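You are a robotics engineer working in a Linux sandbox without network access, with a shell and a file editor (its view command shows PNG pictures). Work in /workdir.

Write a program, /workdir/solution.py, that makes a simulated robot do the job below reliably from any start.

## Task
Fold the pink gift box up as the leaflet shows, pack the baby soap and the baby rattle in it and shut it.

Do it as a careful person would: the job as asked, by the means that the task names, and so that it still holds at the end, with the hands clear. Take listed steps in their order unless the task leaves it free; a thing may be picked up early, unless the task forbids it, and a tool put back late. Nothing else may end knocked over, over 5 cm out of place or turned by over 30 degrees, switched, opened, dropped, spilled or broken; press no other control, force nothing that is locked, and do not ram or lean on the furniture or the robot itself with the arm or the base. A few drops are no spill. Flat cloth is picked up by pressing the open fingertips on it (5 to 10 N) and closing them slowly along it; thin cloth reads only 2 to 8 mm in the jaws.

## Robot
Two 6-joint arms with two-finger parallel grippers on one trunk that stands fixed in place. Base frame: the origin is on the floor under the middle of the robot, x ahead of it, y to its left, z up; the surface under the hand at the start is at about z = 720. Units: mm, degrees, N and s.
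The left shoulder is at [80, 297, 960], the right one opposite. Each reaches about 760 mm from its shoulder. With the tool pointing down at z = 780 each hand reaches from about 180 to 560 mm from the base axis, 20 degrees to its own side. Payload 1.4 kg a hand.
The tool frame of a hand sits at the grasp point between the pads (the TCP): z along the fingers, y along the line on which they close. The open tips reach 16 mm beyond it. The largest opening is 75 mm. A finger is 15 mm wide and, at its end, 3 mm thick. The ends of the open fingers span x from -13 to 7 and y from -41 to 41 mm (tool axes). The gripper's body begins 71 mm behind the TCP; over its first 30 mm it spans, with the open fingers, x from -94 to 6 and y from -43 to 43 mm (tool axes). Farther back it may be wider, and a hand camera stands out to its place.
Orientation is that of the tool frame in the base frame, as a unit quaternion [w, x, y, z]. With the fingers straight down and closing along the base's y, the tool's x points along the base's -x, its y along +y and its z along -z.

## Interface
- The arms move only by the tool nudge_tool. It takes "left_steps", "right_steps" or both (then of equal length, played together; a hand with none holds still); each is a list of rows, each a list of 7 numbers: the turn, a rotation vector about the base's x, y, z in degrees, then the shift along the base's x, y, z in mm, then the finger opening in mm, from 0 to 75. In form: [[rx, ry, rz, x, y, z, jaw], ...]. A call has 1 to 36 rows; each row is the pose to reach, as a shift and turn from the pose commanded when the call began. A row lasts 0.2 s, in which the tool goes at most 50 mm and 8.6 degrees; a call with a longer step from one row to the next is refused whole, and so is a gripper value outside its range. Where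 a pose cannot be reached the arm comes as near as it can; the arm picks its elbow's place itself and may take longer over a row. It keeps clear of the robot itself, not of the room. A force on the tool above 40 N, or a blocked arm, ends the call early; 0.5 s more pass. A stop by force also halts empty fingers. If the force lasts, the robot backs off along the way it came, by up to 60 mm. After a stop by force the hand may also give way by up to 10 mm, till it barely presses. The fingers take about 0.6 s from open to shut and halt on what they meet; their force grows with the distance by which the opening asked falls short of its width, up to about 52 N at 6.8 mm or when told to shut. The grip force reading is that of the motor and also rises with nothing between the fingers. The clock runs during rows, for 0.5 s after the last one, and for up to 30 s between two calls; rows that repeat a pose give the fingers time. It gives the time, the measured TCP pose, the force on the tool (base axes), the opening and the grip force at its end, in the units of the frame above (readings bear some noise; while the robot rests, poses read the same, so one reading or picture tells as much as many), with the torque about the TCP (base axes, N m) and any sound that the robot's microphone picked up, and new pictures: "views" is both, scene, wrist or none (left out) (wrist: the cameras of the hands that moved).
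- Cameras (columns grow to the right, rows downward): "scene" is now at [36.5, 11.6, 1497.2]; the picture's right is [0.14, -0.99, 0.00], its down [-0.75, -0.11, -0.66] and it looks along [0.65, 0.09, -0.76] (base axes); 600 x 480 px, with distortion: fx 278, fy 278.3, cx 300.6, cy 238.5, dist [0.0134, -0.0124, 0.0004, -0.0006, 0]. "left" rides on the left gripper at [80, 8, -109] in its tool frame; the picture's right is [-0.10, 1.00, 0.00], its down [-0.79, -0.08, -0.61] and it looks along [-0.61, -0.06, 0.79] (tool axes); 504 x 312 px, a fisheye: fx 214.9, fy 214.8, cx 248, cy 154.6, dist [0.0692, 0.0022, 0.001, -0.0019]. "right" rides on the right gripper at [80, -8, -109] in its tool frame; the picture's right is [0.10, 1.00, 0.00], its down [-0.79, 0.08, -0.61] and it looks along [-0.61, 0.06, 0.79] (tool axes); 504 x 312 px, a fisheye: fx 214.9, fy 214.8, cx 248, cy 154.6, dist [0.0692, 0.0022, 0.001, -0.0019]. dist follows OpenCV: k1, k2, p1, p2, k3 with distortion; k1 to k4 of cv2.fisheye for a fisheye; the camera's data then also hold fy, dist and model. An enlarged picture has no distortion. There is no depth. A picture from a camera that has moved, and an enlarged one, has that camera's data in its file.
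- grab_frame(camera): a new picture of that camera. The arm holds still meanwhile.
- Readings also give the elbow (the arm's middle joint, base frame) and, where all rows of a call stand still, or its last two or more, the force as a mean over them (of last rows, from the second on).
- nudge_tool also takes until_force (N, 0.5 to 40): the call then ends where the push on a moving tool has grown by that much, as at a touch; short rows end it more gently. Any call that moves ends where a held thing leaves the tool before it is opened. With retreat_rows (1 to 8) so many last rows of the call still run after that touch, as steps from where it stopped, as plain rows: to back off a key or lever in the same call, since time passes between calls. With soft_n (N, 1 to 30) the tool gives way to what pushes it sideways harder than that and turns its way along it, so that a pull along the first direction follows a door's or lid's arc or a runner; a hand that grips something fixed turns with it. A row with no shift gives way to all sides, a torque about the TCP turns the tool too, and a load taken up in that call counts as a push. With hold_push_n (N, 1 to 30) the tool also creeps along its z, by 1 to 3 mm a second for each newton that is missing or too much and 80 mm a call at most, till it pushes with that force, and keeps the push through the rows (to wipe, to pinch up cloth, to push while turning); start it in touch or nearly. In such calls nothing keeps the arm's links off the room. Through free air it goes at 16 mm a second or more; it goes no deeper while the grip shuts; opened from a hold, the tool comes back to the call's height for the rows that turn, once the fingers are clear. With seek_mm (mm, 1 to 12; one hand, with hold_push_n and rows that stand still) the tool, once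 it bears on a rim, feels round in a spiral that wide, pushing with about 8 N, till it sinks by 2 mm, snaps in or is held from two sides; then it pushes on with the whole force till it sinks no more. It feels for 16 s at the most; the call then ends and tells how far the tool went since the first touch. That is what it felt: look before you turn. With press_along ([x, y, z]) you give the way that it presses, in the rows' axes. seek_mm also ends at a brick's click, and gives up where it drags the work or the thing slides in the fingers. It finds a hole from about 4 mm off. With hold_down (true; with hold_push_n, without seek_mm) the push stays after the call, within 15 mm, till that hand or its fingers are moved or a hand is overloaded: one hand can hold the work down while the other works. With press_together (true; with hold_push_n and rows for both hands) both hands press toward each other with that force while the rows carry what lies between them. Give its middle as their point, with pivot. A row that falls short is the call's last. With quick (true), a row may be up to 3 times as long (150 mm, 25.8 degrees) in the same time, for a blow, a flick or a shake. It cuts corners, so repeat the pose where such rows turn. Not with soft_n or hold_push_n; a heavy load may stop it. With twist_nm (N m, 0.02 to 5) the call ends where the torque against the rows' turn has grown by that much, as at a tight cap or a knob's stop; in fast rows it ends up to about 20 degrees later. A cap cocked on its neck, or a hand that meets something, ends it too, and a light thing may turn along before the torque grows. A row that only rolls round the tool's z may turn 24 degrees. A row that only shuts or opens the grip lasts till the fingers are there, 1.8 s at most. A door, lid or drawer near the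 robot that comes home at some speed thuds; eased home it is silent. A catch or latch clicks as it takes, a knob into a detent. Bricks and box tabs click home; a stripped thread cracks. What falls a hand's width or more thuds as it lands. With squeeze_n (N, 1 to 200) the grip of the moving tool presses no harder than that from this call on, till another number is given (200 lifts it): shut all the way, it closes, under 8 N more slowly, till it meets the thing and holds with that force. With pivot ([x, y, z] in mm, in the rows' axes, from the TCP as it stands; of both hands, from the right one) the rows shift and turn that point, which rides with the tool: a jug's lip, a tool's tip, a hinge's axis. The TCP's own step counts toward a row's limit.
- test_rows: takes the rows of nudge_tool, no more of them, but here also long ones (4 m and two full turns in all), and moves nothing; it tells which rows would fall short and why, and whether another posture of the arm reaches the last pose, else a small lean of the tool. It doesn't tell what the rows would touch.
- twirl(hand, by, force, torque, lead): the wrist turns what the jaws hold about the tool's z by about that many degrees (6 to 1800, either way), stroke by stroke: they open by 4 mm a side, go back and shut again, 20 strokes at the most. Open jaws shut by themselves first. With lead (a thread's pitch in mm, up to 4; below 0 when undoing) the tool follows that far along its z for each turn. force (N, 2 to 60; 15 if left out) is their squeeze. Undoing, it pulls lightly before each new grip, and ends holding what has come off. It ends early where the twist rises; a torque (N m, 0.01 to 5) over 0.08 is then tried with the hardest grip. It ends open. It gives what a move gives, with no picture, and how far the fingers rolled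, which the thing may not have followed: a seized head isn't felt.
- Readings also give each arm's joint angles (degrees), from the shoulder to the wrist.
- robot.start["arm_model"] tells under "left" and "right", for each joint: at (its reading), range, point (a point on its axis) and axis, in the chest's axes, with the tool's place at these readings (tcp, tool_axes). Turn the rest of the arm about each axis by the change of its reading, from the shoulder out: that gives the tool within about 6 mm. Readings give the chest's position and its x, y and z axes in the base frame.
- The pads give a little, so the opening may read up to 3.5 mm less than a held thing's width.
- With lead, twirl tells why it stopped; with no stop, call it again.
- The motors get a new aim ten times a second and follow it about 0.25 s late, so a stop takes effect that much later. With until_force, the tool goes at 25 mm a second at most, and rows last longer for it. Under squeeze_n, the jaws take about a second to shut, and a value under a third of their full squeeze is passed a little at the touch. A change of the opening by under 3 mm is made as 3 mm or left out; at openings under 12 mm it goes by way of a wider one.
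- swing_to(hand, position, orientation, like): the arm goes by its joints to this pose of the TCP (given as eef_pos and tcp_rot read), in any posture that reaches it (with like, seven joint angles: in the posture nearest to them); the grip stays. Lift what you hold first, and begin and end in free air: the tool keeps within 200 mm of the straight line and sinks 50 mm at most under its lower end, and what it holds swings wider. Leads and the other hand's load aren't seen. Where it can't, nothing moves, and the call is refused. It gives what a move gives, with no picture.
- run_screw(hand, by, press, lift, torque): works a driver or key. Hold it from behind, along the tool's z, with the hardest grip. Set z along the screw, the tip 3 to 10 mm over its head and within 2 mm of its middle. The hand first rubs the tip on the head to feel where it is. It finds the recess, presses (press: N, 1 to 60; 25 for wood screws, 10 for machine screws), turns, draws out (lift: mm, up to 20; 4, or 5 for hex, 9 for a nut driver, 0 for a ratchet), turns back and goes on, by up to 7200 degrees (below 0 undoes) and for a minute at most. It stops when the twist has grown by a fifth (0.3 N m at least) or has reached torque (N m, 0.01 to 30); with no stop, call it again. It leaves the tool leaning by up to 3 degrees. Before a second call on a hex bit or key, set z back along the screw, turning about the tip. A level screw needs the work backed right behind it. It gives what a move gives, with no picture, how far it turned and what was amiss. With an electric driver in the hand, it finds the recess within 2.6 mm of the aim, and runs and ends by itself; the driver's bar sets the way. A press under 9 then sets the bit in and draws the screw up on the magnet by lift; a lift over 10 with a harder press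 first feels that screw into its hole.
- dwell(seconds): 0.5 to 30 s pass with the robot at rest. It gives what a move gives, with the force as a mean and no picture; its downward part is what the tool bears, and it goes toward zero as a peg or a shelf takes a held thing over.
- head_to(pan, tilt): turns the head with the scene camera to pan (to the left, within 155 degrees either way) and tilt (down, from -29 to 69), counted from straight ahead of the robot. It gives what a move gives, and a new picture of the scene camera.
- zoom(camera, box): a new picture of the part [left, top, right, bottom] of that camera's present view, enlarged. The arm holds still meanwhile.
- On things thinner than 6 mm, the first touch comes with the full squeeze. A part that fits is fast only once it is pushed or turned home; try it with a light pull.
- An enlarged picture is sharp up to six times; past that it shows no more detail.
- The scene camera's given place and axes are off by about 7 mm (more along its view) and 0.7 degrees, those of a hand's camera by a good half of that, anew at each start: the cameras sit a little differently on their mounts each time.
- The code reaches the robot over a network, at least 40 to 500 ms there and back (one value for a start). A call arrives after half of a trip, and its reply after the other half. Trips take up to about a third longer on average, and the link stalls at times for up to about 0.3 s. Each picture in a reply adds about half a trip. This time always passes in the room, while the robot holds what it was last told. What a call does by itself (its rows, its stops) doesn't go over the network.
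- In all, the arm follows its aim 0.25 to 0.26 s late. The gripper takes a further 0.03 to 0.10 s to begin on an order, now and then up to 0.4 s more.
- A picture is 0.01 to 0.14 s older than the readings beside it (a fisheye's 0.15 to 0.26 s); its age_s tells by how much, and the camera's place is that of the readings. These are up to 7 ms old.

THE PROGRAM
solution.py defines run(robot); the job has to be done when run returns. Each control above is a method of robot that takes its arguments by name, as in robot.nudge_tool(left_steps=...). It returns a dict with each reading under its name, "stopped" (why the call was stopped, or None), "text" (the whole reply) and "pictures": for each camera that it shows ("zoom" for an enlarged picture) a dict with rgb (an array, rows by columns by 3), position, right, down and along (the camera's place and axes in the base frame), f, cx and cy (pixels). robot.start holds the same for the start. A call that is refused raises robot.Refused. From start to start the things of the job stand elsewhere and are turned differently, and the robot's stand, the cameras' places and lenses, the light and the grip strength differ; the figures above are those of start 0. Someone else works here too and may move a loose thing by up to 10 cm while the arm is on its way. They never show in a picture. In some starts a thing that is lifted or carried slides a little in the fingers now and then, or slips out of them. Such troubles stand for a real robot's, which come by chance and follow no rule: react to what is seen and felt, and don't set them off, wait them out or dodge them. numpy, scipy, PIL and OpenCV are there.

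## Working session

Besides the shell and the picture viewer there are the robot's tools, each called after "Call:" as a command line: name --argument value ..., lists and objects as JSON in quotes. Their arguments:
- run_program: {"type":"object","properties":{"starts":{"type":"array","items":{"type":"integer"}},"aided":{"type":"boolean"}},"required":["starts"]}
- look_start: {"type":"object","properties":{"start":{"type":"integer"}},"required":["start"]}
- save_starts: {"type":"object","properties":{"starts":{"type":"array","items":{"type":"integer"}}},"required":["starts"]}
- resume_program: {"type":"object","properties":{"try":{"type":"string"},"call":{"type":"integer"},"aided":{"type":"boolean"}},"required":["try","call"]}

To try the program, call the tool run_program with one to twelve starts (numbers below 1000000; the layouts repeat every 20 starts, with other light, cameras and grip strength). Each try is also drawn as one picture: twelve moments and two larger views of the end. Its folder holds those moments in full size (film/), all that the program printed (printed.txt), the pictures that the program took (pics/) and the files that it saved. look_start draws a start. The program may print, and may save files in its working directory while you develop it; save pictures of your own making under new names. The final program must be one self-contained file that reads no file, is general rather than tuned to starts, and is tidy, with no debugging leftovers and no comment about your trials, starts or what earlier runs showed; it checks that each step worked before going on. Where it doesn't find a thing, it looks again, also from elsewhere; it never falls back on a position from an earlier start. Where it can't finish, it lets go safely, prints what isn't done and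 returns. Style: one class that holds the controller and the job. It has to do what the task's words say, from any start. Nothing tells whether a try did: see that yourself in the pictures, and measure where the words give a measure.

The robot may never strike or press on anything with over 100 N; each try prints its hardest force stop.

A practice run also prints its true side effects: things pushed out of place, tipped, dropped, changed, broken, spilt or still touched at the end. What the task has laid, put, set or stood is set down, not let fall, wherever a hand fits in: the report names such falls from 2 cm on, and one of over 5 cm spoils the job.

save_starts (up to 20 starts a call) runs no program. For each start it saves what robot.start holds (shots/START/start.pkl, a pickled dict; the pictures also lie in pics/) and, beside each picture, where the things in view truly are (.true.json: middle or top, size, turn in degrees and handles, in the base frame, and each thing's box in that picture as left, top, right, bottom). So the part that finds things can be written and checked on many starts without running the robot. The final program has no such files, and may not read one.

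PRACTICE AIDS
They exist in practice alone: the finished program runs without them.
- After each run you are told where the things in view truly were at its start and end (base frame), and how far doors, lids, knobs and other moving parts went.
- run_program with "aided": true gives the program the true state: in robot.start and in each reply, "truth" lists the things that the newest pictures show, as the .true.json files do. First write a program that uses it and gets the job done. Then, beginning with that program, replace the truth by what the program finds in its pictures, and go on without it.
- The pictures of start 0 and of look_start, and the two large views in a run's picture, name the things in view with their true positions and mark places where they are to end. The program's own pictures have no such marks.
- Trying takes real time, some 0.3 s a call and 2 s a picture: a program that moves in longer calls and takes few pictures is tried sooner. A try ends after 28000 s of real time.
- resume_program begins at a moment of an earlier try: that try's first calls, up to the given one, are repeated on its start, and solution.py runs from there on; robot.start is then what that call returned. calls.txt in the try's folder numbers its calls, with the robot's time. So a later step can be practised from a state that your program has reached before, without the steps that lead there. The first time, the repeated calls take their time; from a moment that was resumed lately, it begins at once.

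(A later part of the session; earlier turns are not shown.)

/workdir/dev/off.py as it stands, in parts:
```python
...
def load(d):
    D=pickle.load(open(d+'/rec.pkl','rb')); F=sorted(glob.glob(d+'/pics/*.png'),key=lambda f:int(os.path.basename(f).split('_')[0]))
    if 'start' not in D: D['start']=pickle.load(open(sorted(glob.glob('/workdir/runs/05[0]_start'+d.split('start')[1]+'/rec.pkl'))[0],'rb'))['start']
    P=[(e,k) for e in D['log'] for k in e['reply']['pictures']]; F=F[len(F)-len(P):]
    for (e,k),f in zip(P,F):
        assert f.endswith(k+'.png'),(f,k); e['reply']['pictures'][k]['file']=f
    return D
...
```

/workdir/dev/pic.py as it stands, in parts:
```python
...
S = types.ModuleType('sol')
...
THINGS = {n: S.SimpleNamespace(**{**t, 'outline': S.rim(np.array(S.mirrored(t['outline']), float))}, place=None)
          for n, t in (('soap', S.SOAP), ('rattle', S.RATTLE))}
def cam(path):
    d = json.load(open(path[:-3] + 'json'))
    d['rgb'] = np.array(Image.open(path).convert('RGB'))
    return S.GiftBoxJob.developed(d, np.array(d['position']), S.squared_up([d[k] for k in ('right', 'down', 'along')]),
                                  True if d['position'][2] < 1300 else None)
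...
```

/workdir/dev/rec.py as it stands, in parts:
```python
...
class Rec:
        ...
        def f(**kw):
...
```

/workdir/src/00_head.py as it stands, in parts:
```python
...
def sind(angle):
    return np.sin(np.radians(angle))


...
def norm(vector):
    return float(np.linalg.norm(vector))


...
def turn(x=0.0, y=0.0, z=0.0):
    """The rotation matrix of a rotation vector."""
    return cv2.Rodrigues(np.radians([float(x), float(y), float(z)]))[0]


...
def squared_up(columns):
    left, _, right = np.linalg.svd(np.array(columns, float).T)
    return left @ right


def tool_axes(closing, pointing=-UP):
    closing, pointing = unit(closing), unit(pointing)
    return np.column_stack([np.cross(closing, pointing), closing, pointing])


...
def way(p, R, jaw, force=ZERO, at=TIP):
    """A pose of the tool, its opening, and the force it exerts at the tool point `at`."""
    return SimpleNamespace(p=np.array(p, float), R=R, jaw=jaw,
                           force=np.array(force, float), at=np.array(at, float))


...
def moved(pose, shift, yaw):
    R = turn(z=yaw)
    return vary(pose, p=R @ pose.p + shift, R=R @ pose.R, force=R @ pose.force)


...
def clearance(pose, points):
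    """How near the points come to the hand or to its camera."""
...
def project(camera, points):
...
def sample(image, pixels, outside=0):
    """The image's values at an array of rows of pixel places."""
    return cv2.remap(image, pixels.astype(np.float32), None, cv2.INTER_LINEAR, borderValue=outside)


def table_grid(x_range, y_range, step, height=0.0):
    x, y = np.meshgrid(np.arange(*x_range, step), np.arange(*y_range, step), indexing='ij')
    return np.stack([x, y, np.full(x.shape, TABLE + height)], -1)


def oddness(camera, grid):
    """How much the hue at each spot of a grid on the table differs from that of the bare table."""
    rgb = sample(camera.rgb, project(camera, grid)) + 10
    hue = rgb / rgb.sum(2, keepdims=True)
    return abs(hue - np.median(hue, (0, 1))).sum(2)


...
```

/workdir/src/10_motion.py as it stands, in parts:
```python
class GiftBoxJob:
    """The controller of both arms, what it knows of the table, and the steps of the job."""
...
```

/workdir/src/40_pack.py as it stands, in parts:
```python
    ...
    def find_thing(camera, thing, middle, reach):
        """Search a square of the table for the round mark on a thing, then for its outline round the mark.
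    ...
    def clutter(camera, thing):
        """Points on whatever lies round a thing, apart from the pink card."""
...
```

```bash
cd /workdir && cat src/00_head.py
```

```text
"""Fold the pink gift box, pack the baby soap and the baby rattle in it, and shut it.

Units are mm, degrees and N. The box frame lies on the table under the middle of the box's base:
y points to the lid, x to the side called right, z up. A panel's angle is 0 flat and 90 folded up.
The arms are soft, so each pose comes with the force the hand is to exert there, and the joints are
told to lead by just what that force takes.
"""
from contextlib import suppress
from functools import cache
from itertools import product
from types import SimpleNamespace

import cv2
import numpy as np
from scipy.optimize import least_squares
from scipy.spatial import ConvexHull
from scipy.spatial.transform import Rotation

TABLE = 720.0
UP = np.array([0.0, 0.0, 1.0])
ZERO = np.zeros(3)
TIP = np.array([0.0, 0.0, 16.0])
DOWN = np.diag([-1.0, 1.0, -1.0])
OPEN = 75.0
TIP_GAP = 1.2
SPAN = OPEN + TIP_GAP
FINGERTIPS = np.array([[5.5, -39.5, 15.6], [5.5, 39.5, 15.6]])

# The arms, from the shoulder to the wrist.
JOINTS = [0, 1, 3, 4, 5, 6]
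STIFFNESS = np.array([76, 76, 76, 9.2, 9.2, 9.2])       # N m / rad
GEAR_GIVE = np.array([0.04, 0.04, 0.04, 0.53, 0.53, 0.53])  # degrees / N m, hidden from the readings
BACKLASH = np.array([0.15, 0.09, 0.01, 0.08, 0.05, 0.05])  # degrees, hidden likewise
FRICTION = np.array([0.27, 1.22, 0.85, 0.65, 0.67, 0.58])  # degrees by which a moving joint trails
MOST_LEAD = np.array([9, 9, 9, 23.5, 23.5, 23.5])       # beyond this an arm counts as blocked
SAG = np.array([0, 1.8, 1.8, 3.1, 3.8, 0]) / 1000       # degrees / mm of the hand's lever arm
LEAST_ELBOW = 22.0                                      # a straighter arm wavers
LEAN = np.array([0, -0.8, 0])                           # degrees by which a shoulder leans
PARKING = np.array([290.0, 420.0, 940.0])               # where the left hand waits; the right one opposite
TRUNK = 185.0                                           # nothing of a hand fits nearer than this

# The part of the table that the chest hides from the scene camera.
UNDER_CHEST = np.array([[0, -500, TABLE], [212, -500, TABLE], [212, 500, TABLE], [0, 500, TABLE]])

# Poses from which each hand looks at the flat blank: x, y to its own side, height, yaw, roll, pitch.
SURVEY = [(330, 110, 190, -20, 0, 0), (400, 150, 100, 0, 40, 0), (360, 130, 110, 10, 58, 10),
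          (390, 80, 110, -55, 20, 10), (340, 110, 120, -95, -25, 0), (370, 100, 100, -80, 25, 0),
          (440, 120, 90, -125, 0, 10), (330, 40, 90, -45, -15, 15), (340, 30, 100, 50, 15, 20),
          (420, 60, 130, 15, -10, 25), (350, 190, 90, -30, 0, 0)]

# Where both hands can do all the folds: the x, y and turn of the box frame.
WORKPLACE = np.array([375.0, 40.0, 180.0])

# Panels that one hand folds while it pins down their neighbour with one finger:
# a point on the crease, the way out from it, the panel's length, and which finger pins.
FOLDS = {'inner': ((0, -123.2), (0, -1), 54.5, -1), 'flap': ((0, 242.6), (0, 1), 43.6, 1),
         'right side': ((86.5, -45), (1, 0), 53.3, 1), 'left side': ((-86.5, -45), (-1, 0), 53.3, -1),
         'right wing': ((82, 195), (1, 0), 45.3, -1), 'left wing': ((-82, 195), (-1, 0), 45.3, 1)}

# The angles at which the panels of the front wall and of the lid may be once a hand has been at them.
ROLLED = {'front': (0, 92), 'top': (0, 96), 'inner': (0, 112)}
RAISED = {'back': (0, 92), 'lid': (-4, 96)}

# The blank.
CARD = 3.0
PINK = 22.0

# The things to pack. Each has a round mark on its top, and its frame lies under the mark's middle.
# rim: the height of its outline; grips: how far along y, how turned and how wide; seats: x, y and turn in the box.
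THINGS_TOP = 18.5
SOAP = dict(name='baby soap', mark=12.5, tint=lambda r, g, b: np.maximum(np.minimum(r, g) - b, 0),
            outline=[(25, -55.5), (25, 20.5)], rim=18.5, squeeze=7,
            grips=[(-17.5, 0, 50), (-17.5, 180, 50)], seats=[(-35, 17.5, 0), (-35, -17.5, 180)])
RATTLE = dict(name='baby rattle', mark=17, tint=lambda r, g, b: np.minimum(r - g, 0),
              outline=[(7, -80), (7, -25), (18, -18), (26, 0), (18, 18)], rim=9, squeeze=14,
              grips=[(-48, 0, 14), (-48, 180, 14)] + [(0, yaw, 52) for yaw in (0, 180, 35, -35, 145, -145)],
              seats=[(40, -20, 200), (40, 29, -20)])

# How high anything else that lies on the table is taken to be.
CLUTTER_TOP = 40.0


def sind(angle):
    return np.sin(np.radians(angle))


def cosd(angle):
    return np.cos(np.radians(angle))


def norm(vector):
    return float(np.linalg.norm(vector))


def unit(vector):
    return np.asarray(vector, float) / norm(vector)


def capped(vector, most):
    return vector / max(1, norm(vector) / most)


def wrap(angle, period=360):
    return (angle + period / 2) % period - period / 2


def turn(x=0.0, y=0.0, z=0.0):
    """The rotation matrix of a rotation vector."""
    return cv2.Rodrigues(np.radians([float(x), float(y), float(z)]))[0]


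def turn_of(matrix):
    return np.degrees(Rotation.from_matrix(matrix).as_rotvec())


def squared_up(columns):
    left, _, right = np.linalg.svd(np.array(columns, float).T)
    return left @ right


def tool_axes(closing, pointing=-UP):
    closing, pointing = unit(closing), unit(pointing)
    return np.column_stack([np.cross(closing, pointing), closing, pointing])


# How a hand stands on the card in the box frame: upright, or leaning away from the other hand.
UPRIGHT = tool_axes([0, -1, 0])
LEANING = turn(x=28) @ UPRIGHT


def way(p, R, jaw, force=ZERO, at=TIP):
    """A pose of the tool, its opening, and the force it exerts at the tool point `at`."""
    return SimpleNamespace(p=np.array(p, float), R=R, jaw=jaw,
                           force=np.array(force, float), at=np.array(at, float))


def vary(old, shift=ZERO, **changes):
    return way(**{**vars(old), 'p': old.p + shift, **changes})


def backed(pose, distance):
    """The pose drawn back along the fingers."""
    return vary(pose, -distance * pose.R[:, 2])


def moved(pose, shift, yaw):
    R = turn(z=yaw)
    return vary(pose, p=R @ pose.p + shift, R=R @ pose.R, force=R @ pose.force)


def pitched(pose, angle):
    """The pose tipped about the line through the fingertips."""
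    R = pose.R @ turn(y=angle)
    return vary(pose, (pose.R - R) @ TIP, R=R)


def pressing(spot, force, R=UPRIGHT, jaw=4):
    """The fingertips bearing down on a spot of the flat card."""
    return way(np.r_[spot, CARD] - R @ TIP, R, jaw, -UP * force)


def straddle(name, inset, roll, width, lift=0.0, squeeze=0.0, pin=0.0, press=0.0):
    """One fingertip `inset` inside a crease, the other `width` farther out and raised by `roll`.

    `pin` and `press` are the forces with which the inner and the outer one bear down.
    """
    crease, outward, _, finger = FOLDS[name]
    outward = np.array([*outward, 0])
    across = outward * cosd(roll) + UP * sind(roll)
    inner = np.r_[crease, CARD + 3 * max(0, sind(roll)) + lift] - outward * inset
    R = tool_axes(-finger * across, across * across[2] - UP)
    at = TIP + [0, finger * width / 2 * (pin - press) / max(pin + press, 1e-6), 0]
    return way(inner + across * width / 2 - R @ TIP, R, width - TIP_GAP - squeeze, -UP * (pin + press), at)


def width_to_edge(name, inset, roll, angle):
    """The width at which the outer finger of a straddle meets the edge of a panel at this angle."""
    return inset * cosd(roll) + FOLDS[name][2] * cosd(angle - roll) + CARD / 2 * (sind(angle - roll) - sind(roll))


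def profile(tip, lean, width, force=(0, 0), squeeze=0.0, at=1, end=1):
    """A hand at the box's front (end 1) or back (-1) that leans outward, its lower fingertip at `tip`.

    `tip` and `force` are given as (inward, up). The force acts at the lower tip (at 1) or the upper (-1).
    """
    across = np.array([0, end * cosd(lean), sind(lean)])
    R = tool_axes(-end * across, [0, end * sind(lean), -cosd(lean)])
    return way([0, end * tip[0], tip[1]] + across * width / 2 - R @ TIP, R, width - TIP_GAP - squeeze,
               [0, end * force[0], force[1]], TIP + [0, end * at * width / 2, 0])


def astride_front(height, width, squeeze=0.0):
    return profile((-63.3 - width / 2, height), 0, width, squeeze=squeeze)


def heading(angle):
    return np.array([cosd(angle), sind(angle)])


def along_panels(*panels):
    """Follow panels, each as (angle, length), out from the front or back crease of the base.

    Gives the point reached, the direction of the last panel and its inward normal, as (inward, up).
    """
    point, total = np.array([-66.7, CARD / 2]), 0
    for angle, length in panels:
        total += angle
        point = point + length * heading(180 - total)
    return point, heading(180 - total), heading(90 - total)


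def hull(pose):
    """Points that enclose the fingers, body, camera and wrist of a hand."""
    side = pose.jaw / 2
    half = [(6, side + 3, 16), (-6, side + 3, 16), (6, side + 7, -12), (-33, side + 5, -17),
            (6, side + 21, -45), (-55, side + 12, -40), (-95, 20, -52), (6, 45, -71), (-95, 45, -71),
            (100, 22, -104), (100, 22, -132), (-74, 30, -160)]
    return pose.p + np.array(half + [(x, -y, z) for x, y, z in half]) @ pose.R.T


def clearance(pose, points):
    """How near the points come to the hand or to its camera."""
    outer = hull(pose)
    on_camera = (outer - pose.p) @ pose.R[:, 0] > 50
    faces = ConvexHull(outer[~on_camera]).equations
    return min((points @ faces[:, :3].T + faces[:, 3]).max(1).min(initial=np.inf),
               np.linalg.norm(points - pose.p - pose.R @ [85, 0, -118], axis=1).min(initial=np.inf) - 24)


def forward(hand, q):
    """The tool's pose, and a point on and the direction of each joint's axis."""
    R, shift, points, axes = np.eye(3), ZERO, [], []
    for point, axis, angle in zip(hand.points, hand.axes, q - hand.home):
        points.append(R @ point + shift)
        axes.append(R @ axis)
        R = R @ turn(*axis * angle)
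        shift = points[-1] - R @ point
    return R @ hand.tcp + shift, R @ hand.tool, np.array(points), np.array(axes)


def true_pose(hand, q, error=None):
    """Where the tool truly is at the readings q, by the joints' offsets and the shoulder's shift and lean."""
    offset, shift, lean = np.split(hand.error if error is None else error, [6, 9])
    p, R, points, axes = forward(hand, q)
    lever = (np.cross(p - R @ [44, 0, 90] - points, -UP) * axes).sum(1)
    p, R = forward(hand, q + offset + SAG * lever)[:2]
    lean = turn(*LEAN + lean)
    return lean @ (p - points[0]) + points[0] + shift, lean @ R


def inverse(hand, pose, q):
    """The readings, near q, at which the tool truly is at the pose; None if out of reach."""
    for _ in range(40):
        p, R = true_pose(hand, q)
        error = np.r_[pose.p - p, 200 * np.radians(turn_of(pose.R @ R.T))]
        if norm(error) < 0.1:
            break
        p, R, points, axes = forward(hand, q)
        J = np.r_[np.cross(axes, p - points).T, 200 * axes.T]
        step = np.degrees(np.linalg.solve(J.T @ J + 50 * np.eye(6), J.T @ error))
        q = np.clip(q + step / max(1, abs(step).max() / 25), *hand.limits)
    return q if norm(error) < 1 else None


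def mirrored(half):
    return half + [(-x, y) for x, y in half[::-1]]


def blank_panels():
    """Each panel's parent, a point on and the axis of its crease, its outline and its cut edges."""
    def panel(parent, pivot, axis, outline, cut):
        return SimpleNamespace(parent=parent, pivot=np.array([*pivot, CARD / 2]),
                               axis=np.array([*axis, 0.0]), outline=np.array(outline, float), cut=cut)

    def flipped(outline, sx, sy=1):
        return np.array(outline) * [sx, sy]

    side = [(86.5, -63.6), (139.8, -63.6), (139.8, 63.6), (86.5, 63.6)]
    ear = [(90, 63.4), (90, 122.4), (128, 122.4), (138, 103), (138, 63.4)]
    inner = [(83.3, -126.6), (80.6, -177.7), (65, -177.7), (63.5, -180.7), (31.5, -180.7), (30, -177.7)]
    wing = [(82.3, 125.7), (91.9, 127.4), (101.2, 133.3), (109.8, 143.3), (118.4, 156.5), (127.3, 174.5),
            (127.3, 217.4), (82.3, 235.2)]
    panels = {
        'base': panel(None, (0, 0), (0, 0), mirrored([(86.5, -66.7), (86.5, 66.7)]), []),
        'front': panel('base', (0, -66.7), (-1, 0),
                       mirrored([(86.6, -66.7), (88.2, -72), (88.2, -119.9)]), [1, 3]),
        'top': panel('front', (0, -119.9), (-1, 0), mirrored([(83.6, -119.9), (83.3, -126.6)]), []),
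        'inner': panel('top', (0, -126.6), (-1, 0), mirrored(inner), [0, 1, 3, 5, 7, 9, 10]),
        'back': panel('base', (0, 66.7), (1, 0), mirrored([(86.4, 66.7), (86.4, 119.8)]), [0, 2]),
        'lid': panel('back', (0, 119.8), (1, 0), mirrored([(82.3, 119.8), (82.3, 242.6)]), []),
        'flap': panel('lid', (0, 242.6), (1, 0), mirrored([(78, 242.6), (66.7, 286.2)]), [0, 1, 2]),
    }
    for hand, sx in (('right', 1), ('left', -1)):
        panels[f'{hand} side'] = panel('base', (86.5 * sx, 0), (0, -sx), flipped(side, sx), [1])
        panels[f'{hand} wing'] = panel('lid', (82 * sx, 0), (0, -sx), flipped(wing, sx), range(7))
        for end, sy in (('front', -1), ('back', 1)):
            panels[f'{hand} {end} ear'] = panel(f'{hand} side', (0, 63.4 * sy), (sy, 0),
                                                flipped(ear, sx, sy), range(4))
    return panels


def rim(outline):
    """Points along an outline: the number of the edge, place, direction and outward direction."""
    starts, ends, found = outline, np.roll(outline, -1, 0), []
    sense = np.sign(np.sum(starts[:, 0] * ends[:, 1] - starts[:, 1] * ends[:, 0]))
    for edge, (start, end) in enumerate(zip(starts, ends)):
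        along, count = unit(end - start), max(1, int(norm(end - start) / 4))
        found += [[edge, *(start + (end - start) * (k + 0.5) / count), *along, *(sense * along[::-1] * [1, -1])]
                  for k in range(count)]
    return np.array(found)


def blank_edges():
    """Points along the panels' edges: panel number, place, direction, outward direction, cut or crease.

    An ear's lower edge is left out, since it looks just like the edge of the wall beside it.
    """
    return np.array([[number, *(row[1:3] - 0.4 * row[5:]), *row[3:], row[0] in panel.cut]
                     for number, (name, panel) in enumerate(PANELS.items()) for row in rim(panel.outline)
                     if row[0] or 'ear' not in name])


def blank_masks():
    """Each panel drawn into a picture of the flat blank, one pixel a millimetre."""
    masks = np.zeros((len(PANELS), 600, 600), np.uint8)
    for mask, panel in zip(masks, PANELS.values()):
        cv2.fillPoly(mask, [np.round(panel.outline + 300).astype(np.int32)], 1)
    return masks.astype(bool)


def lineage(name):
    return [name] + lineage(PANELS[name].parent) if name else []


PANELS = blank_panels()
EDGES = blank_edges()
MASKS = blank_masks()
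MOVES = np.array([[crease in lineage(name) for crease in PANELS] for name in PANELS])


def panel_frames(place, angles):
    """For each panel R and t that take a point of the flat blank to R @ point + t in the base frame."""
    frames = {None: (turn(z=place[2]), np.array([*place[:2], TABLE]))}
    for name, panel in PANELS.items():
        R, t = frames[panel.parent]
        fold = turn(*panel.axis * angles[name])
        frames[name] = R @ fold, R @ (panel.pivot - fold @ panel.pivot) + t
    return tuple(np.array([frames[name][k] for name in PANELS]) for k in (0, 1))


def corners(frames):
    return [panel.outline @ R[:, :2].T + R[:, 2] * CARD / 2 + t
            for panel, R, t in zip(PANELS.values(), *frames)]


def raised_card(frames):
    """Points all over those parts of the card that stand up from the table."""
    points = np.vstack([(np.argwhere(mask.T[::3, ::3]) * 3 - 300) @ R[:, :2].T + R[:, 2] * CARD / 2 + t
                        for mask, R, t in zip(MASKS, *frames)])
    return points[points[:, 2] > TABLE + 8]


def laid_at(points, place, height):
    """Points of a frame that lies on the table at this x, y and turn, in the base frame."""
    return points @ turn(z=place[2])[:, :2].T + [*place[:2], TABLE + height]


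def first_hit(frames, eye, points):
    """Where the rays from the eye meet the card first: 1 at the points, infinite if they miss."""
    origins = np.einsum('ni,nij->nj', eye - frames[1], frames[0])[:, None]
    rays = (points - eye) @ frames[0]
    far = (CARD * (origins[..., 2] > CARD / 2) - origins[..., 2]) / (rays[..., 2] + 1e-9)
    cell = np.clip(origins + far[..., None] * rays + 300.5, 0, 599).astype(int)
    hit = MASKS[np.arange(len(PANELS))[:, None], cell[..., 1], cell[..., 0]] & (far > 0)
    return np.where(hit, far, np.inf).min(0)


def project(camera, points):
    x, y, z = np.moveaxis((points - camera.p) @ camera.R, -1, 0)
    lens = camera.lens
    if lens.get('model') == 'fisheye':
        radius = np.hypot(x, y) + 1e-9
        angle = np.arctan2(radius, z)
        scale = angle * np.polyval([*lens['dist'][::-1], 1], angle ** 2) / radius
    else:
        k1, k2 = lens.get('dist', [0, 0])[:2]
        z = np.maximum(z, 1)
        scale = np.polyval([k2, k1, 1], np.minimum((x ** 2 + y ** 2) / z ** 2, 3)) / z
    return np.stack([lens['cx'] + lens['f'] * scale * x,
                     lens['cy'] + lens.get('fy', lens['f']) * scale * y], -1)


def tips_in_view(seat, tilt):
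    """Where a camera at this place on the tool sees the open fingers' ends, at a focal length of 1."""
    rays = (FINGERTIPS - seat) @ tilt
    return rays[:, :2] / rays[:, 2:]


def sample(image, pixels, outside=0):
    """The image's values at an array of rows of pixel places."""
    return cv2.remap(image, pixels.astype(np.float32), None, cv2.INTER_LINEAR, borderValue=outside)


def table_grid(x_range, y_range, step, height=0.0):
    x, y = np.meshgrid(np.arange(*x_range, step), np.arange(*y_range, step), indexing='ij')
    return np.stack([x, y, np.full(x.shape, TABLE + height)], -1)


def oddness(camera, grid):
    """How much the hue at each spot of a grid on the table differs from that of the bare table."""
    rgb = sample(camera.rgb, project(camera, grid)) + 10
    hue = rgb / rgb.sum(2, keepdims=True)
    return abs(hue - np.median(hue, (0, 1))).sum(2)


def pink_covered(camera, frames):
    """How many more pink pixels than others lie within the box's silhouette."""
    shape = np.zeros(camera.pink.shape, np.uint8)
    for points in corners(frames):
        cv2.fillPoly(shape, [np.round(4 * project(camera, points)).astype(np.int32)], 1, shift=2)
    covered = shape > 0
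    return np.clip(camera.pink[covered] / PINK - 1, -1, 1) @ camera.clear[covered]


def visible_edges(camera, frames, wanted=slice(None)):
    """Cut edges and outlines in view: their points, panel numbers, pixels and outward normals there."""
    edges = EDGES[wanted]
    number = edges[:, 0].astype(int)
    R, t = frames[0][number], frames[1][number]
    upper = np.einsum('ni,ni->n', camera.p - t, R[:, :, 2]) > CARD / 2
    points = np.einsum('nij,nj->ni', R, np.c_[edges[:, 1:3], CARD * upper]) + t
    along, out = (np.einsum('nij,nj->ni', R[:, :, :2], edges[:, k:k + 2]) for k in (3, 5))
    across = np.cross(along, points - camera.p)
    across *= (np.sign((across * out).sum(1)) / np.linalg.norm(across, axis=1))[:, None]
    pixels = project(camera, points)
    normals = (project(camera, points + along) - pixels)[:, ::-1] * [1, -1]
    normals /= np.linalg.norm(normals, axis=1)[:, None] + 1e-9
    normals *= np.sign(((project(camera, points + across) - pixels) * normals).sum(1))[:, None]
    seen = first_hit(frames, camera.p, points) > 1 - 4 / np.linalg.norm(points - camera.p, axis=1)
    seen &= (edges[:, 7] > 0) | np.isinf(first_hit(frames, camera.p, points + 2 * across))
    seen &= sample(camera.clear, pixels[None])[0] > 0.99
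    return points[seen], number[seen], pixels[seen], normals[seen]


def edge_support(camera, frames, wanted):
    """How many of the wanted edge points have pink inside and less of it outside, less those that don't."""
    _, _, pixels, normals = visible_edges(camera, frames, wanted)
    if not len(pixels):
        return 0.0
    pink = sample(camera.pink, pixels[:, None] + normals[:, None] * np.arange(-3, 3.1)[:, None])
    fall = (pink[:, :-3] - pink[:, 3:]).max(1)
    return float(np.sum(np.clip(fall / 20, 0, 1) * (pink.max(1) > 20) - 0.4))


def match_edges(camera, frames, reach):
    """Look across each edge, up to `reach` pixels, for the place where the pink ends."""
    points, number, pixels, normals = visible_edges(camera, frames)
    if not len(points):
        return points, number, pixels, normals, np.zeros(0, bool)
    steps = np.arange(-reach - 1.5, reach + 1.6, 0.5)
    probes = pixels[:, None] + normals[:, None] * steps[:, None]
    pink = sample(camera.pink, probes)
    fall = (pink[:, :-4] - pink[:, 4:]) * (sample(camera.clear, probes)[:, 2:-2] > 0.99)
    steps = steps[2:-2]
    best = np.clip((fall * (1 - 0.5 * (steps / (reach + 1)) ** 2)).argmax(1), 1, len(steps) - 2)
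    before, peak, after = (fall[np.arange(len(best)), best + k] for k in (-1, 0, 1))
    shift = steps[best] + np.clip((before - after) / np.minimum(before - 2 * peak + after, -1e-6), -2, 2) / 4
    return points, number, pixels + normals * shift[:, None], normals, (peak > 10) & (before * after > 0)
```

```bash
cd /workdir && ls runs/068_start112/pics | egrep '^(82|84)' ; python3 - <<'E'
from PIL import Image
import glob
fs=[f for f in sorted(glob.glob('runs/068_start112/pics/*.png')) if any(f.split('/')[-1].startswith(k) for k in ('825_','847_','820_','842_'))]
print(fs)
ims=[Image.open(f).convert('RGB') for f in fs]
ims=[i.resize((int(i.width*520/i.height),520)) for i in ims]
W=max(ims[0].width+ims[1].width, ims[2].width+ims[3].width)
m=Image.new('RGB',(W,1040))
m.paste(ims[0],(0,0));m.paste(ims[1],(ims[0].width,0));m.paste(ims[2],(0,520));m.paste(ims[3],(ims[2].width,520))
m.save('pics/c112.png')
E
```

```text
822_zoom.json
822_zoom.png
823_left.json
823_left.png
829_zoom.json
829_zoom.png
849_scene.json
849_scene.png
[]Traceback (most recent call last):
  File "<stdin>", line 7, in <module>
IndexError: list index out of range
```

View /workdir/pics/c112.png

```text
The path /workdir/pics/c112.png does not exist. Please provide a valid path.
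```

```bash
cd /workdir && ls runs/068_start112/pics | grep png | tail -42 | tr '\n' ' '; sed -n 815,850p runs/068_start112/calls.txt | tr '\n' ';'
```

```text
809_left.png 818_zoom.png 822_zoom.png 823_left.png 829_zoom.png 830_right.png 836_zoom.png 837_right.png 849_scene.png 850_zoom.png 852_scene.png 853_zoom.png 854_zoom.png 855_zoom.png 856_zoom.png 860_left.png 880_scene.png 881_zoom.png 882_zoom.png 883_zoom.png 884_zoom.png 888_right.png 902_scene.png 903_zoom.png 904_zoom.png 905_zoom.png 906_zoom.png 910_right.png 930_scene.png 931_zoom.png 932_zoom.png 933_zoom.png 935_scene.png 936_zoom.png 939_zoom.png 940_left.png 953_zoom.png 954_left.png 963_zoom.png 964_left.png 974_scene.png 975_zoom.png 815 1775.8 s nudge_tool;816 1777.3 s dwell;817 1777.8 s grab_frame;818 1779.2 s zoom;819 1780.0 s zoom;820 1780.8 s zoom;821 1781.5 s zoom;822 1784.4 s nudge_tool;823 1785.6 s nudge_tool;824 1787.1 s dwell;825 1787.7 s grab_frame;826 1790.8 s nudge_tool;827 1792.7 s nudge_tool;828 1794.5 s nudge_tool;829 1796.5 s nudge_tool;830 1798.3 s nudge_tool;831 1800.1 s nudge_tool;832 1802.6 s nudge_tool;833 1804.8 s nudge_tool;834 1806.0 s swing_to;835 1807.3 s nudge_tool;836 1808.6 s swing_to;837 1810.8 s nudge_tool;838 1812.3 s dwell;839 1813.0 s grab_frame;840 1814.3 s zoom;841 1815.1 s zoom;842 1815.9 s zoom;843 1816.7 s zoom;844 1819.8 s nudge_tool;845 1821.0 s nudge_tool;846 1822.5 s dwell;847 1823.0 s grab_frame;848 1826.2 s nudge_tool;849 1828.0 s nudge_tool;850 1829.8 s nudge_tool;
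```

```bash
cd /workdir && python3 - <<'E'
from PIL import Image
fs=['runs/068_start112/pics/'+k+'.png' for k in ('888_right','910_right','884_zoom','906_zoom')]
ims=[Image.open(f).convert('RGB') for f in fs]
ims=[i.resize((int(i.width*480/i.height),480)) for i in ims]
W=max(ims[0].width+ims[1].width, ims[2].width+ims[3].width)
m=Image.new('RGB',(W,960))
m.paste(ims[0],(0,0));m.paste(ims[1],(ims[0].width,0));m.paste(ims[2],(0,480));m.paste(ims[3],(ims[2].width,480))
m.save('pics/c112.png')
E
```

```text
(no output)
```

View /workdir/pics/c112.png

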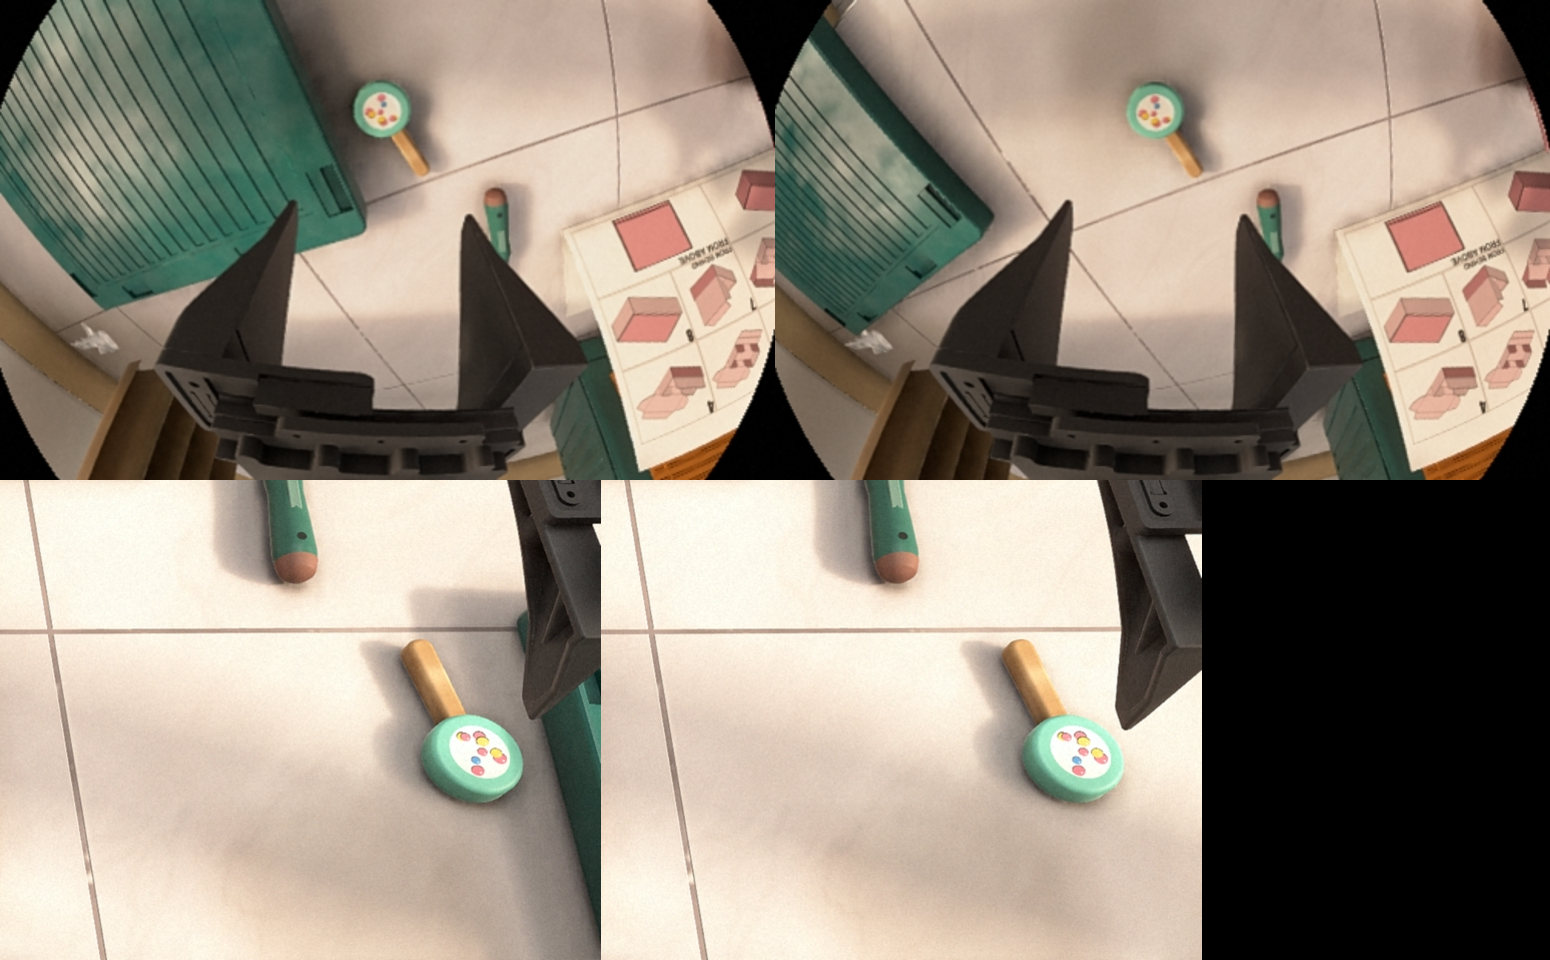

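```bash
cd /workdir && cat dev/pic.py; cat src/10_motion.py; egrep -n 'cabinet' runs/068_start112/*.txt | head; python3 - <<'E'
import pickle
r=pickle.load(open('/workdir/runs/068_start112/rec.pkl','rb'))
print(type(r), len(r))
print(r[0] if not isinstance(r,dict) else list(r)[:10])
E
```

```text
"""Helpers to run the current source on saved pictures (cameras as given, uncalibrated)."""
import glob, json, os, types, numpy as np
from PIL import Image
S = types.ModuleType('sol')
exec(''.join(open(f).read() for f in sorted(glob.glob('/workdir/src/*.py'))), S.__dict__)
THINGS = {n: S.SimpleNamespace(**{**t, 'outline': S.rim(np.array(S.mirrored(t['outline']), float))}, place=None)
          for n, t in (('soap', S.SOAP), ('rattle', S.RATTLE))}
def cam(path):
    d = json.load(open(path[:-3] + 'json'))
    d['rgb'] = np.array(Image.open(path).convert('RGB'))
    return S.GiftBoxJob.developed(d, np.array(d['position']), S.squared_up([d[k] for k in ('right', 'down', 'along')]),
                                  True if d['position'][2] < 1300 else None)
def contrast(camera, thing, middle, reach):
    grid = S.table_grid(*np.add.outer(middle, [-reach, reach]), 1, S.THINGS_TOP)
    pixels = S.project(camera, grid)
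    rgb = S.sample(camera.rgb, pixels)
    tint = thing.tint(*np.moveaxis(rgb, 2, 0)) / (rgb.max(2) + 1)
    tint[S.sample(camera.clear, pixels) < 0.99] = np.nan
    inner, outer = (np.array([np.roll(tint, np.round(radius * S.heading(angle)).astype(int), (0, 1))
                              for angle in range(0, 360, 20)]) for radius in thing.mark + np.array([-2.5, 2.5]))
    return grid, np.sort(np.nan_to_num(inner - outer), 0)[2:9].mean(0)
class GiftBoxJob:
    """The controller of both arms, what it knows of the table, and the steps of the job."""

    def __init__(self, robot):
        self.robot = robot
        self.reply = robot.start
        self.left, self.right = self.hands = self.new_hand('left', 1), self.new_hand('right', -1)
        self.head_turn, self.head_shift = np.eye(3), ZERO
        self.place = None
        self.angles = dict.fromkeys(PANELS, 0.0)
        self.unsure = {}
        self.things = [SimpleNamespace(**{**thing, 'outline': rim(np.array(mirrored(thing['outline']), float))},
                                       hand=hand, place=None) for thing, hand in zip((SOAP, RATTLE), self.hands)]
        self.heard = ''

    # Moving the arms

    def new_hand(self, name, side):
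        model, chest = self.robot.start['arm_model'][name], np.array([0, 0, 960.0])
        home, limits, points, axes = (np.array(model[key], float)[JOINTS]
                                      for key in ('at', 'range', 'point', 'axis'))
        hand = SimpleNamespace(
            name=name, side=side, home=home, limits=limits.T + [[1], [-1]], points=points + chest,
            axes=axes / np.linalg.norm(axes, axis=1)[:, None], tcp=model['tcp'] + chest,
            tool=squared_up(model['tool_axes']), error=np.zeros(12), lag=np.zeros(6),
            q=home, sent=home, aim=(home, OPEN), adrift=True, loaded=False, views=[], glimpses=[], tips=None)
        hand.limits[0, 2] = LEAST_ELBOW
        p, R = forward(hand, home)[:2]
        picture = self.robot.start['pictures'][name]
        hand.mount = hand.given_mount = (
            R.T @ (picture['position'] - p),
            R.T @ squared_up([picture[key] for key in ('right', 'down', 'along')]))
        hand.way = way(*true_pose(hand, home), OPEN)
        return hand

    def readings(self, hand):
        return np.array(self.reply[hand.name + '_joint angles'])[JOINTS]

    def opening(self, hand):
        return self.reply[hand.name + '_opening']

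    def felt_joints(self, hand):
        """The readings, less what the gears give under load."""
        q = self.readings(hand)
        lead = hand.sent - q
        torque = np.radians(lead - np.clip(lead, -FRICTION, FRICTION)) * STIFFNESS
        return q - GEAR_GIVE * torque - BACKLASH * np.clip(lead / FRICTION, -1, 1)

    def felt_pose(self, hand):
        return true_pose(hand, self.felt_joints(hand))

    @staticmethod
    def joints_for(hand, pose, q):
        """The readings for a pose; at the end of a joint's range the hand tips about its fingertips."""
        for pitch in sorted(range(-21, 22, 3), key=abs):
            found = inverse(hand, pitched(pose, pitch), q)
            if found is not None:
                return found
        raise RuntimeError(f'the {hand.name} hand cannot reach {np.round(pose.p)}')

    def line(self, hand, poses, speed=6, turning=4):
        """Straight stretches through the poses, at so many mm and degrees a row."""
        q, start, path = hand.q, hand.way, []
        for end in poses:
            change = turn_of(end.R @ start.R.T)
            count = int(np.ceil(max(1, norm(end.p - start.p) / speed, norm(change) / turning,
                                    norm(end.force - start.force) / 4, abs(end.jaw - start.jaw) / 20)))
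            for k in np.arange(1, count + 1) / count:
                blend = {key: value + (vars(end)[key] - value) * k for key, value in vars(start).items()}
                pose = way(**{**blend, 'R': turn(*change * k) @ start.R})
                q = self.joints_for(hand, pose, q)
                path.append((q, pose))
            start = end
        return path

    @staticmethod
    def command(hand, q, pose):
        """What to tell the joints so that they get to q against their friction and exert the force."""
        p, R, points, axes = forward(hand, q)
        lead = np.degrees(np.cross(axes, p + R @ pose.at - points) @ pose.force / 1000 / STIFFNESS)
        hand.lag = np.clip(hand.lag + 12 * (q - hand.q), -FRICTION, FRICTION)
        hand.q, hand.way = q, pose
        hand.aim = q + hand.lag * (1 + BACKLASH / FRICTION) + lead / max(1, abs(lead / MOST_LEAD).max()), pose.jaw
        return hand.aim

    def short_rows(self, aims):
        """The aims, with more put between them wherever a row would be too long."""
        hands = [hand for hand in self.hands if hand.name in aims[0]]
        last, rows = {hand.name: hand.sent for hand in hands}, []
        for aim in aims:
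            count = 1
            for hand in hands:
                start, end = forward(hand, last[hand.name]), forward(hand, aim[hand.name][0])
                count = max(count, norm(end[0] - start[0]) / 45, norm(turn_of(end[1] @ start[1].T)) / 7.8)
            count = int(np.ceil(count))
            rows += [{name: (last[name] + (q - last[name]) * k / count, jaw)
                      for name, (q, jaw) in aim.items()} for k in range(1, count + 1)]
            last = {name: q for name, (q, _) in aim.items()}
        return rows

    def send(self, rows, options):
        steps = {}
        for hand in self.hands:
            if hand.name in rows[0]:
                p0, R0 = forward(hand, hand.sent)[:2]
                steps[hand.name + '_steps'] = listed = []
                for hand.sent, jaw in (row[hand.name] for row in rows):
                    p, R = forward(hand, hand.sent)[:2]
                    listed.append(np.r_[turn_of(R @ R0.T), p - p0, np.clip(jaw, 0, OPEN)].tolist())
        self.reply = self.robot.nudge_tool(**steps, **options)
        self.heard += str(self.reply.get('heard') or '')

    def play(self, *paths, **options):
        """Run paths, each given as (hand, path), side by side; go on after a harmless stop."""
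        aims = {hand.name: [self.command(hand, *step) for step in path] for hand, path in paths}
        todo = [{name: steps[min(k, len(steps) - 1)] for name, steps in aims.items()}
                for k in range(max(map(len, aims.values())))]
        stops = 0
        while todo:
            rows = self.short_rows(todo)
            self.send(rows[:36], options)
            todo, stopped = rows[36:], self.reply['stopped']
            if not stopped and 'out of reach' not in self.reply['text']:
                continue
            for hand in self.hands:
                hand.sent, hand.adrift = self.readings(hand), True
            stops += 1
            harmless = any(cause in (stopped or '') for cause in ('held thing', 'blocked'))
            if stops > 3 or not harmless or any(hand.loaded for hand in self.hands):
                raise RuntimeError(stopped or 'a hand fell short of its way')
            row = int(stopped.split('row ')[1].split()[0])
            if stops > 1 and row == len(rows) and 'blocked' in stopped:
                return
            todo = [{**{hand.name: hand.aim for hand in self.hands}, **aim} for aim in rows[row - 1:]]
        for hand, _ in paths:
            if not hand.way.force.any() and norm(self.shortfall(hand)) > 30:
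                hand.sent, hand.adrift = self.readings(hand), True

    def go(self, hand, poses, speed=6, turning=4, **options):
        self.play((hand, self.line(hand, poses, speed, turning)), **options)

    def set_jaw(self, hand, jaw, rows=2, **options):
        """Open or shut the fingers of a hand that stands still."""
        self.go(hand, [vary(hand.way, jaw=jaw)] * rows, **options)

    def placed(self, pose, place=None):
        """A pose of the box frame, or of another frame on the table, in the base frame."""
        x, y, yaw = self.place if place is None else place
        return moved(pose, (x, y, TABLE), yaw)

    def work(self, hand, poses, speed=6, turning=4, **options):
        """Go through poses of the box frame."""
        self.go(hand, [self.placed(pose) for pose in poses], speed, turning, **options)

    def together(self, left_poses, right_poses, speed=6, turning=4):
        """Both hands go through poses of the box frame at once."""
        self.play(*[(hand, self.line(hand, map(self.placed, poses), speed, turning))
                    for hand, poses in zip(self.hands, (left_poses, right_poses))])

    def fingertip(self, hand, finger):
        """Where the tip of the finger on the tool's plus or minus y side is in the box frame."""
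        p, R = self.felt_pose(hand)
        tip = p + R @ (TIP + [0, finger * (self.opening(hand) + TIP_GAP) / 2, 0])
        return (tip - [*self.place[:2], TABLE]) @ turn(z=self.place[2])

    def shortfall(self, hand):
        """How far the fingertips have stayed behind where they are to be."""
        p, R = self.felt_pose(hand)
        return hand.way.p - p + (hand.way.R - R) @ TIP

    @staticmethod
    def can_reach(hand, poses, obstacles):
        return all(hull(pose)[:, 0].min() > TRUNK and inverse(hand, pose, hand.home) is not None
                   and clearance(pose, obstacles) > 3 for pose in poses)

    def wait(self, seconds):
        self.reply = self.robot.dwell(seconds=seconds)
        self.heard += str(self.reply.get('heard') or '')

    def swing(self, hand, pose):
        """Go by the joints through free air; after a stop, first pin down the commanded pose anew."""
        if hand.adrift:
            p, R = forward(hand, hand.sent)[:2]
            self.reply = self.robot.swing_to(
                hand=hand.name, position=p.tolist(), like=np.insert(hand.sent, 2, 0).tolist(),
                orientation=np.roll(Rotation.from_matrix(R).as_quat(), 1).tolist())
            hand.adrift = False
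        q = self.joints_for(hand, pose, hand.home)
        count = int(np.ceil(max(1, abs(q - hand.q).max() / 5)))
        floor, path = min(hull(end)[:, 2].min() for end in (hand.way, pose)), []
        for step in np.linspace(hand.q, q, count + 1)[1:]:
            between = way(*true_pose(hand, step), pose.jaw)
            sunk = floor - hull(between)[:, 2].min()
            raised = inverse(hand, vary(between, UP * sunk), step) if sunk > 1 else None
            path.append((step if raised is None else raised, pose))
        self.play((hand, path))

    def park(self, hand):
        self.swing(hand, way(PARKING * [1, hand.side, 1], DOWN, OPEN))

<class 'dict'> 4
['log', 'start', 'end', 'views']
```

```bash
cd /workdir && cat > dev/clut.py <<'E'
import sys; sys.path.insert(0,'/workdir/dev')
from pic import *
import cv2
def show(path, name, guess, out):
    c=cam(path); th=THINGS[name]
    print(S.GiftBoxJob.find_thing(c,th,np.array(guess),130), th.place)
    grid=S.table_grid(*np.add.outer(th.place[:2],[-130,130]),1)
    rgb=S.sample(c.rgb,S.project(c,grid)).astype(np.uint8)
    odd=S.oddness(c,grid)
    pts=S.GiftBoxJob.clutter(c,th)
    im=rgb.copy()
    for p in pts[:len(pts)//3]:
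        i,j=np.round(p[:2]-grid[0,0,:2]).astype(int); im[i,j]=(255,0,0)
    o=np.clip(odd*1000,0,255).astype(np.uint8)
    big=np.hstack([rgb[::-1,::-1],im[::-1,::-1],np.dstack([o]*3)[::-1,::-1]])
    Image.fromarray(cv2.resize(big,None,fx=2,fy=2,interpolation=cv2.INTER_NEAREST)).save(out)
    return c,th,pts
if __name__=='__main__':
    c,th,pts=show('runs/068_start112/pics/888_right.png','rattle',(359,-483),'pics/c112b.png')
    for y,yaw,width in th.grips:
        for pitch in (10,0,22):
            R=S.turn(z=yaw)@S.tool_axes([1,0,0])@S.turn(y=-pitch)
            grip=S.way([0,y,2.5+6*abs(S.sind(pitch))]-R@S.TIP,R,min(75,width+36))
            pick=S.moved(grip,(*th.place[:2],720),th.place[2])
            print(y,yaw,width,pitch,round(S.clearance(pick,pts),1))
E
python3 dev/clut.py; python3 - <<'E'
import pickle
r=pickle.load(open('/workdir/runs/068_start112/rec.pkl','rb'))
print(r['start'] if not isinstance(r['start'],dict) else list(r['start']))
E
```

```text
True [ 352. -491.   99.]
-48 0 14 10 25.3
-48 0 14 0 29.3
-48 0 14 22 21.9
-48 180 14 10 31.5
-48 180 14 0 27.1
-48 180 14 22 35.2
0 0 52 10 9.1
0 0 52 0 10.6
0 0 52 22 7.0
0 180 52 10 11.4
0 180 52 0 8.6
0 180 52 22 15.0
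0 35 52 10 15.1
0 35 52 0 18.1
0 35 52 22 8.4
0 -35 52 10 10.3
0 -35 52 0 4.6
0 -35 52 22 15.5
0 145 52 10 9.1
0 145 52 0 11.1
0 145 52 22 6.0
0 -145 52 10 10.6
0 -145 52 0 1.3
0 -145 52 22 18.9
['stopped', 'text', 'time_s', 'left_eef_pos', 'left_tcp_rot', 'left_ft_force', 'left_wrist_torque', 'left_opening', 'left_finger_force', 'left_joint angles', 'left_elbow', 'right_eef_pos', 'right_tcp_rot', 'right_ft_force', 'right_wrist_torque', 'right_opening', 'right_finger_force', 'right_joint angles', 'right_elbow', 'chest position', 'chest axes', 'head pan, tilt', 'truth', 'pictures', 'arm_model']
```

View /workdir/pics/c112b.png

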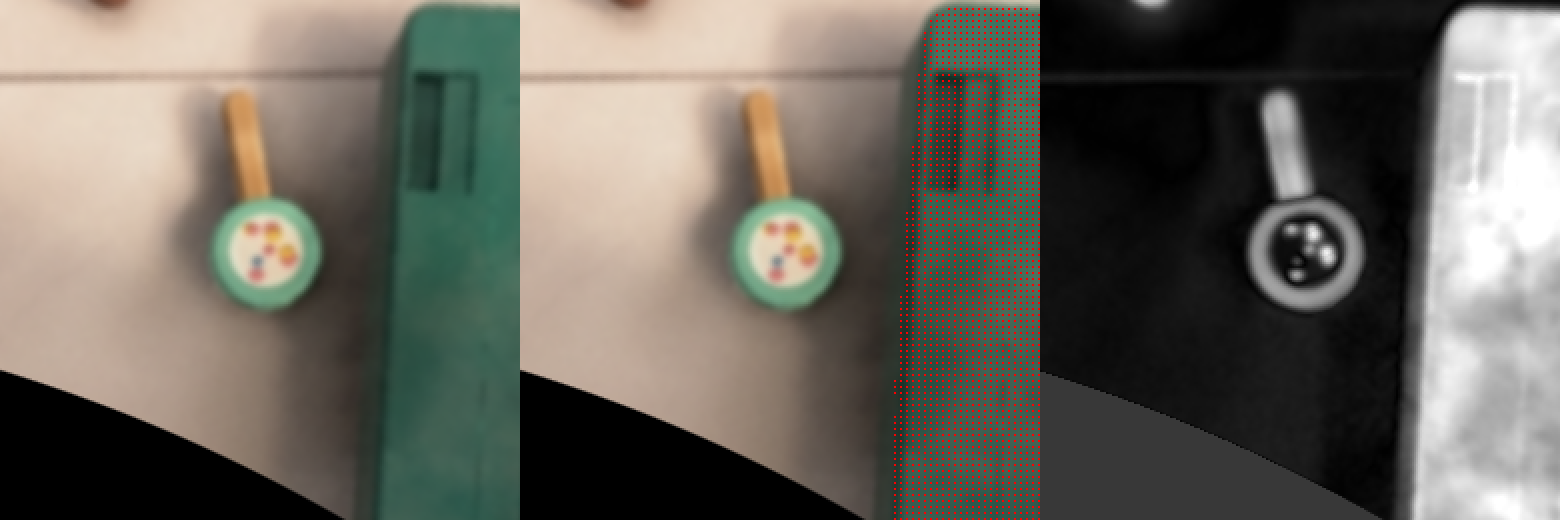

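```bash
cd /workdir && cat > dev/clut2.py <<'E'
import sys,glob,json; sys.path.insert(0,'/workdir/dev')
from pic import *
for run in sorted(glob.glob('runs/06[67]_*')):
    out=[]
    for f in sorted(glob.glob(run+'/pics/*_left.png')+glob.glob(run+'/pics/*_right.png')):
        d=json.load(open(f[:-3]+'json'))
        p=np.array(d['position']); 
        n=int(f.split('/')[-1].split('_')[0])
        if n==0 or p[2]<900: continue
        R=S.squared_up([d[k] for k in ('right','down','along')])
        toolz=R@np.array([0,-0.61,0.79]); 
        if toolz[2]>-0.8: continue
        spot=p+toolz*(738-p[2])/toolz[2]; toolx=R@np.array([0,-0.79,-0.61]); spot=spot-80*toolx
        if abs(spot[1])<150: continue
        c=cam(f); th=THINGS['soap' if 'left' in f else 'rattle']
        if not S.GiftBoxJob.find_thing(c,th,spot[:2],50): continue
        pts=S.GiftBoxJob.clutter(c,th)
        cl=[]
        for y,yaw,width in th.grips:
            Rg=S.turn(z=yaw)@S.tool_axes([1,0,0])
            pick=S.moved(S.way([0,y,2.5]-Rg@S.TIP,Rg,min(75,width+36)),(*th.place[:2],720),th.place[2])
            cl.append((pick.R[:,0]@toolx-0.002*np.linalg.norm((pick.p-spot)[:2]), S.clearance(pick,pts)))
        out.append(f"{n}{th.name[5]}:{max(cl)[1]:.0f}")
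    print(run[5:],' '.join(out),flush=True)
E
timeout 550 python3 dev/clut2.py
```

```text
066_start100 58s:inf 89r:79 753s:inf 780r:inf
066_start101 111r:inf 776s:inf 803r:inf
066_start102 57s:inf 88s:inf 822s:inf 849r:inf
066_start103 706s:inf 733r:53
066_start104 55s:inf 787s:inf 809s:inf 836r:66
066_start105 56s:inf 856s:inf 883r:inf
066_start106 57s:inf 81s:inf 807s:inf 834r:inf
066_start107 57s:inf 81s:60 838s:inf 865r:47
066_start108 57s:inf 771s:inf 798r:inf
066_start109 56s:inf 88r:72 786s:inf 813r:28
066_start110 57s:inf 88r:inf 806s:inf 833r:inf
066_start111 56s:inf 735s:inf 763r:74 790r:inf
067_start112 60s:inf 92r:inf 847s:inf 874r:inf
067_start113 789s:inf 844r:inf
067_start114 782s:inf 809r:inf
067_start115 59s:inf 91r:41 836s:inf 863r:inf 885r:-3 906r:-3
067_start116 58r:inf 842s:inf 869r:31
067_start117 59s:inf 83s:inf 114r:63 784s:inf 811r:29
067_start118 56s:inf 755s:inf 782r:inf
067_start119 777s:inf 804r:59
067_start123 732s:inf 759r:50
067_start127 55s:inf 806s:inf
067_start135 57s:inf 88r:40 782s:inf 809r:114
067_start138 58s:inf 771s:inf 798r:inf
```

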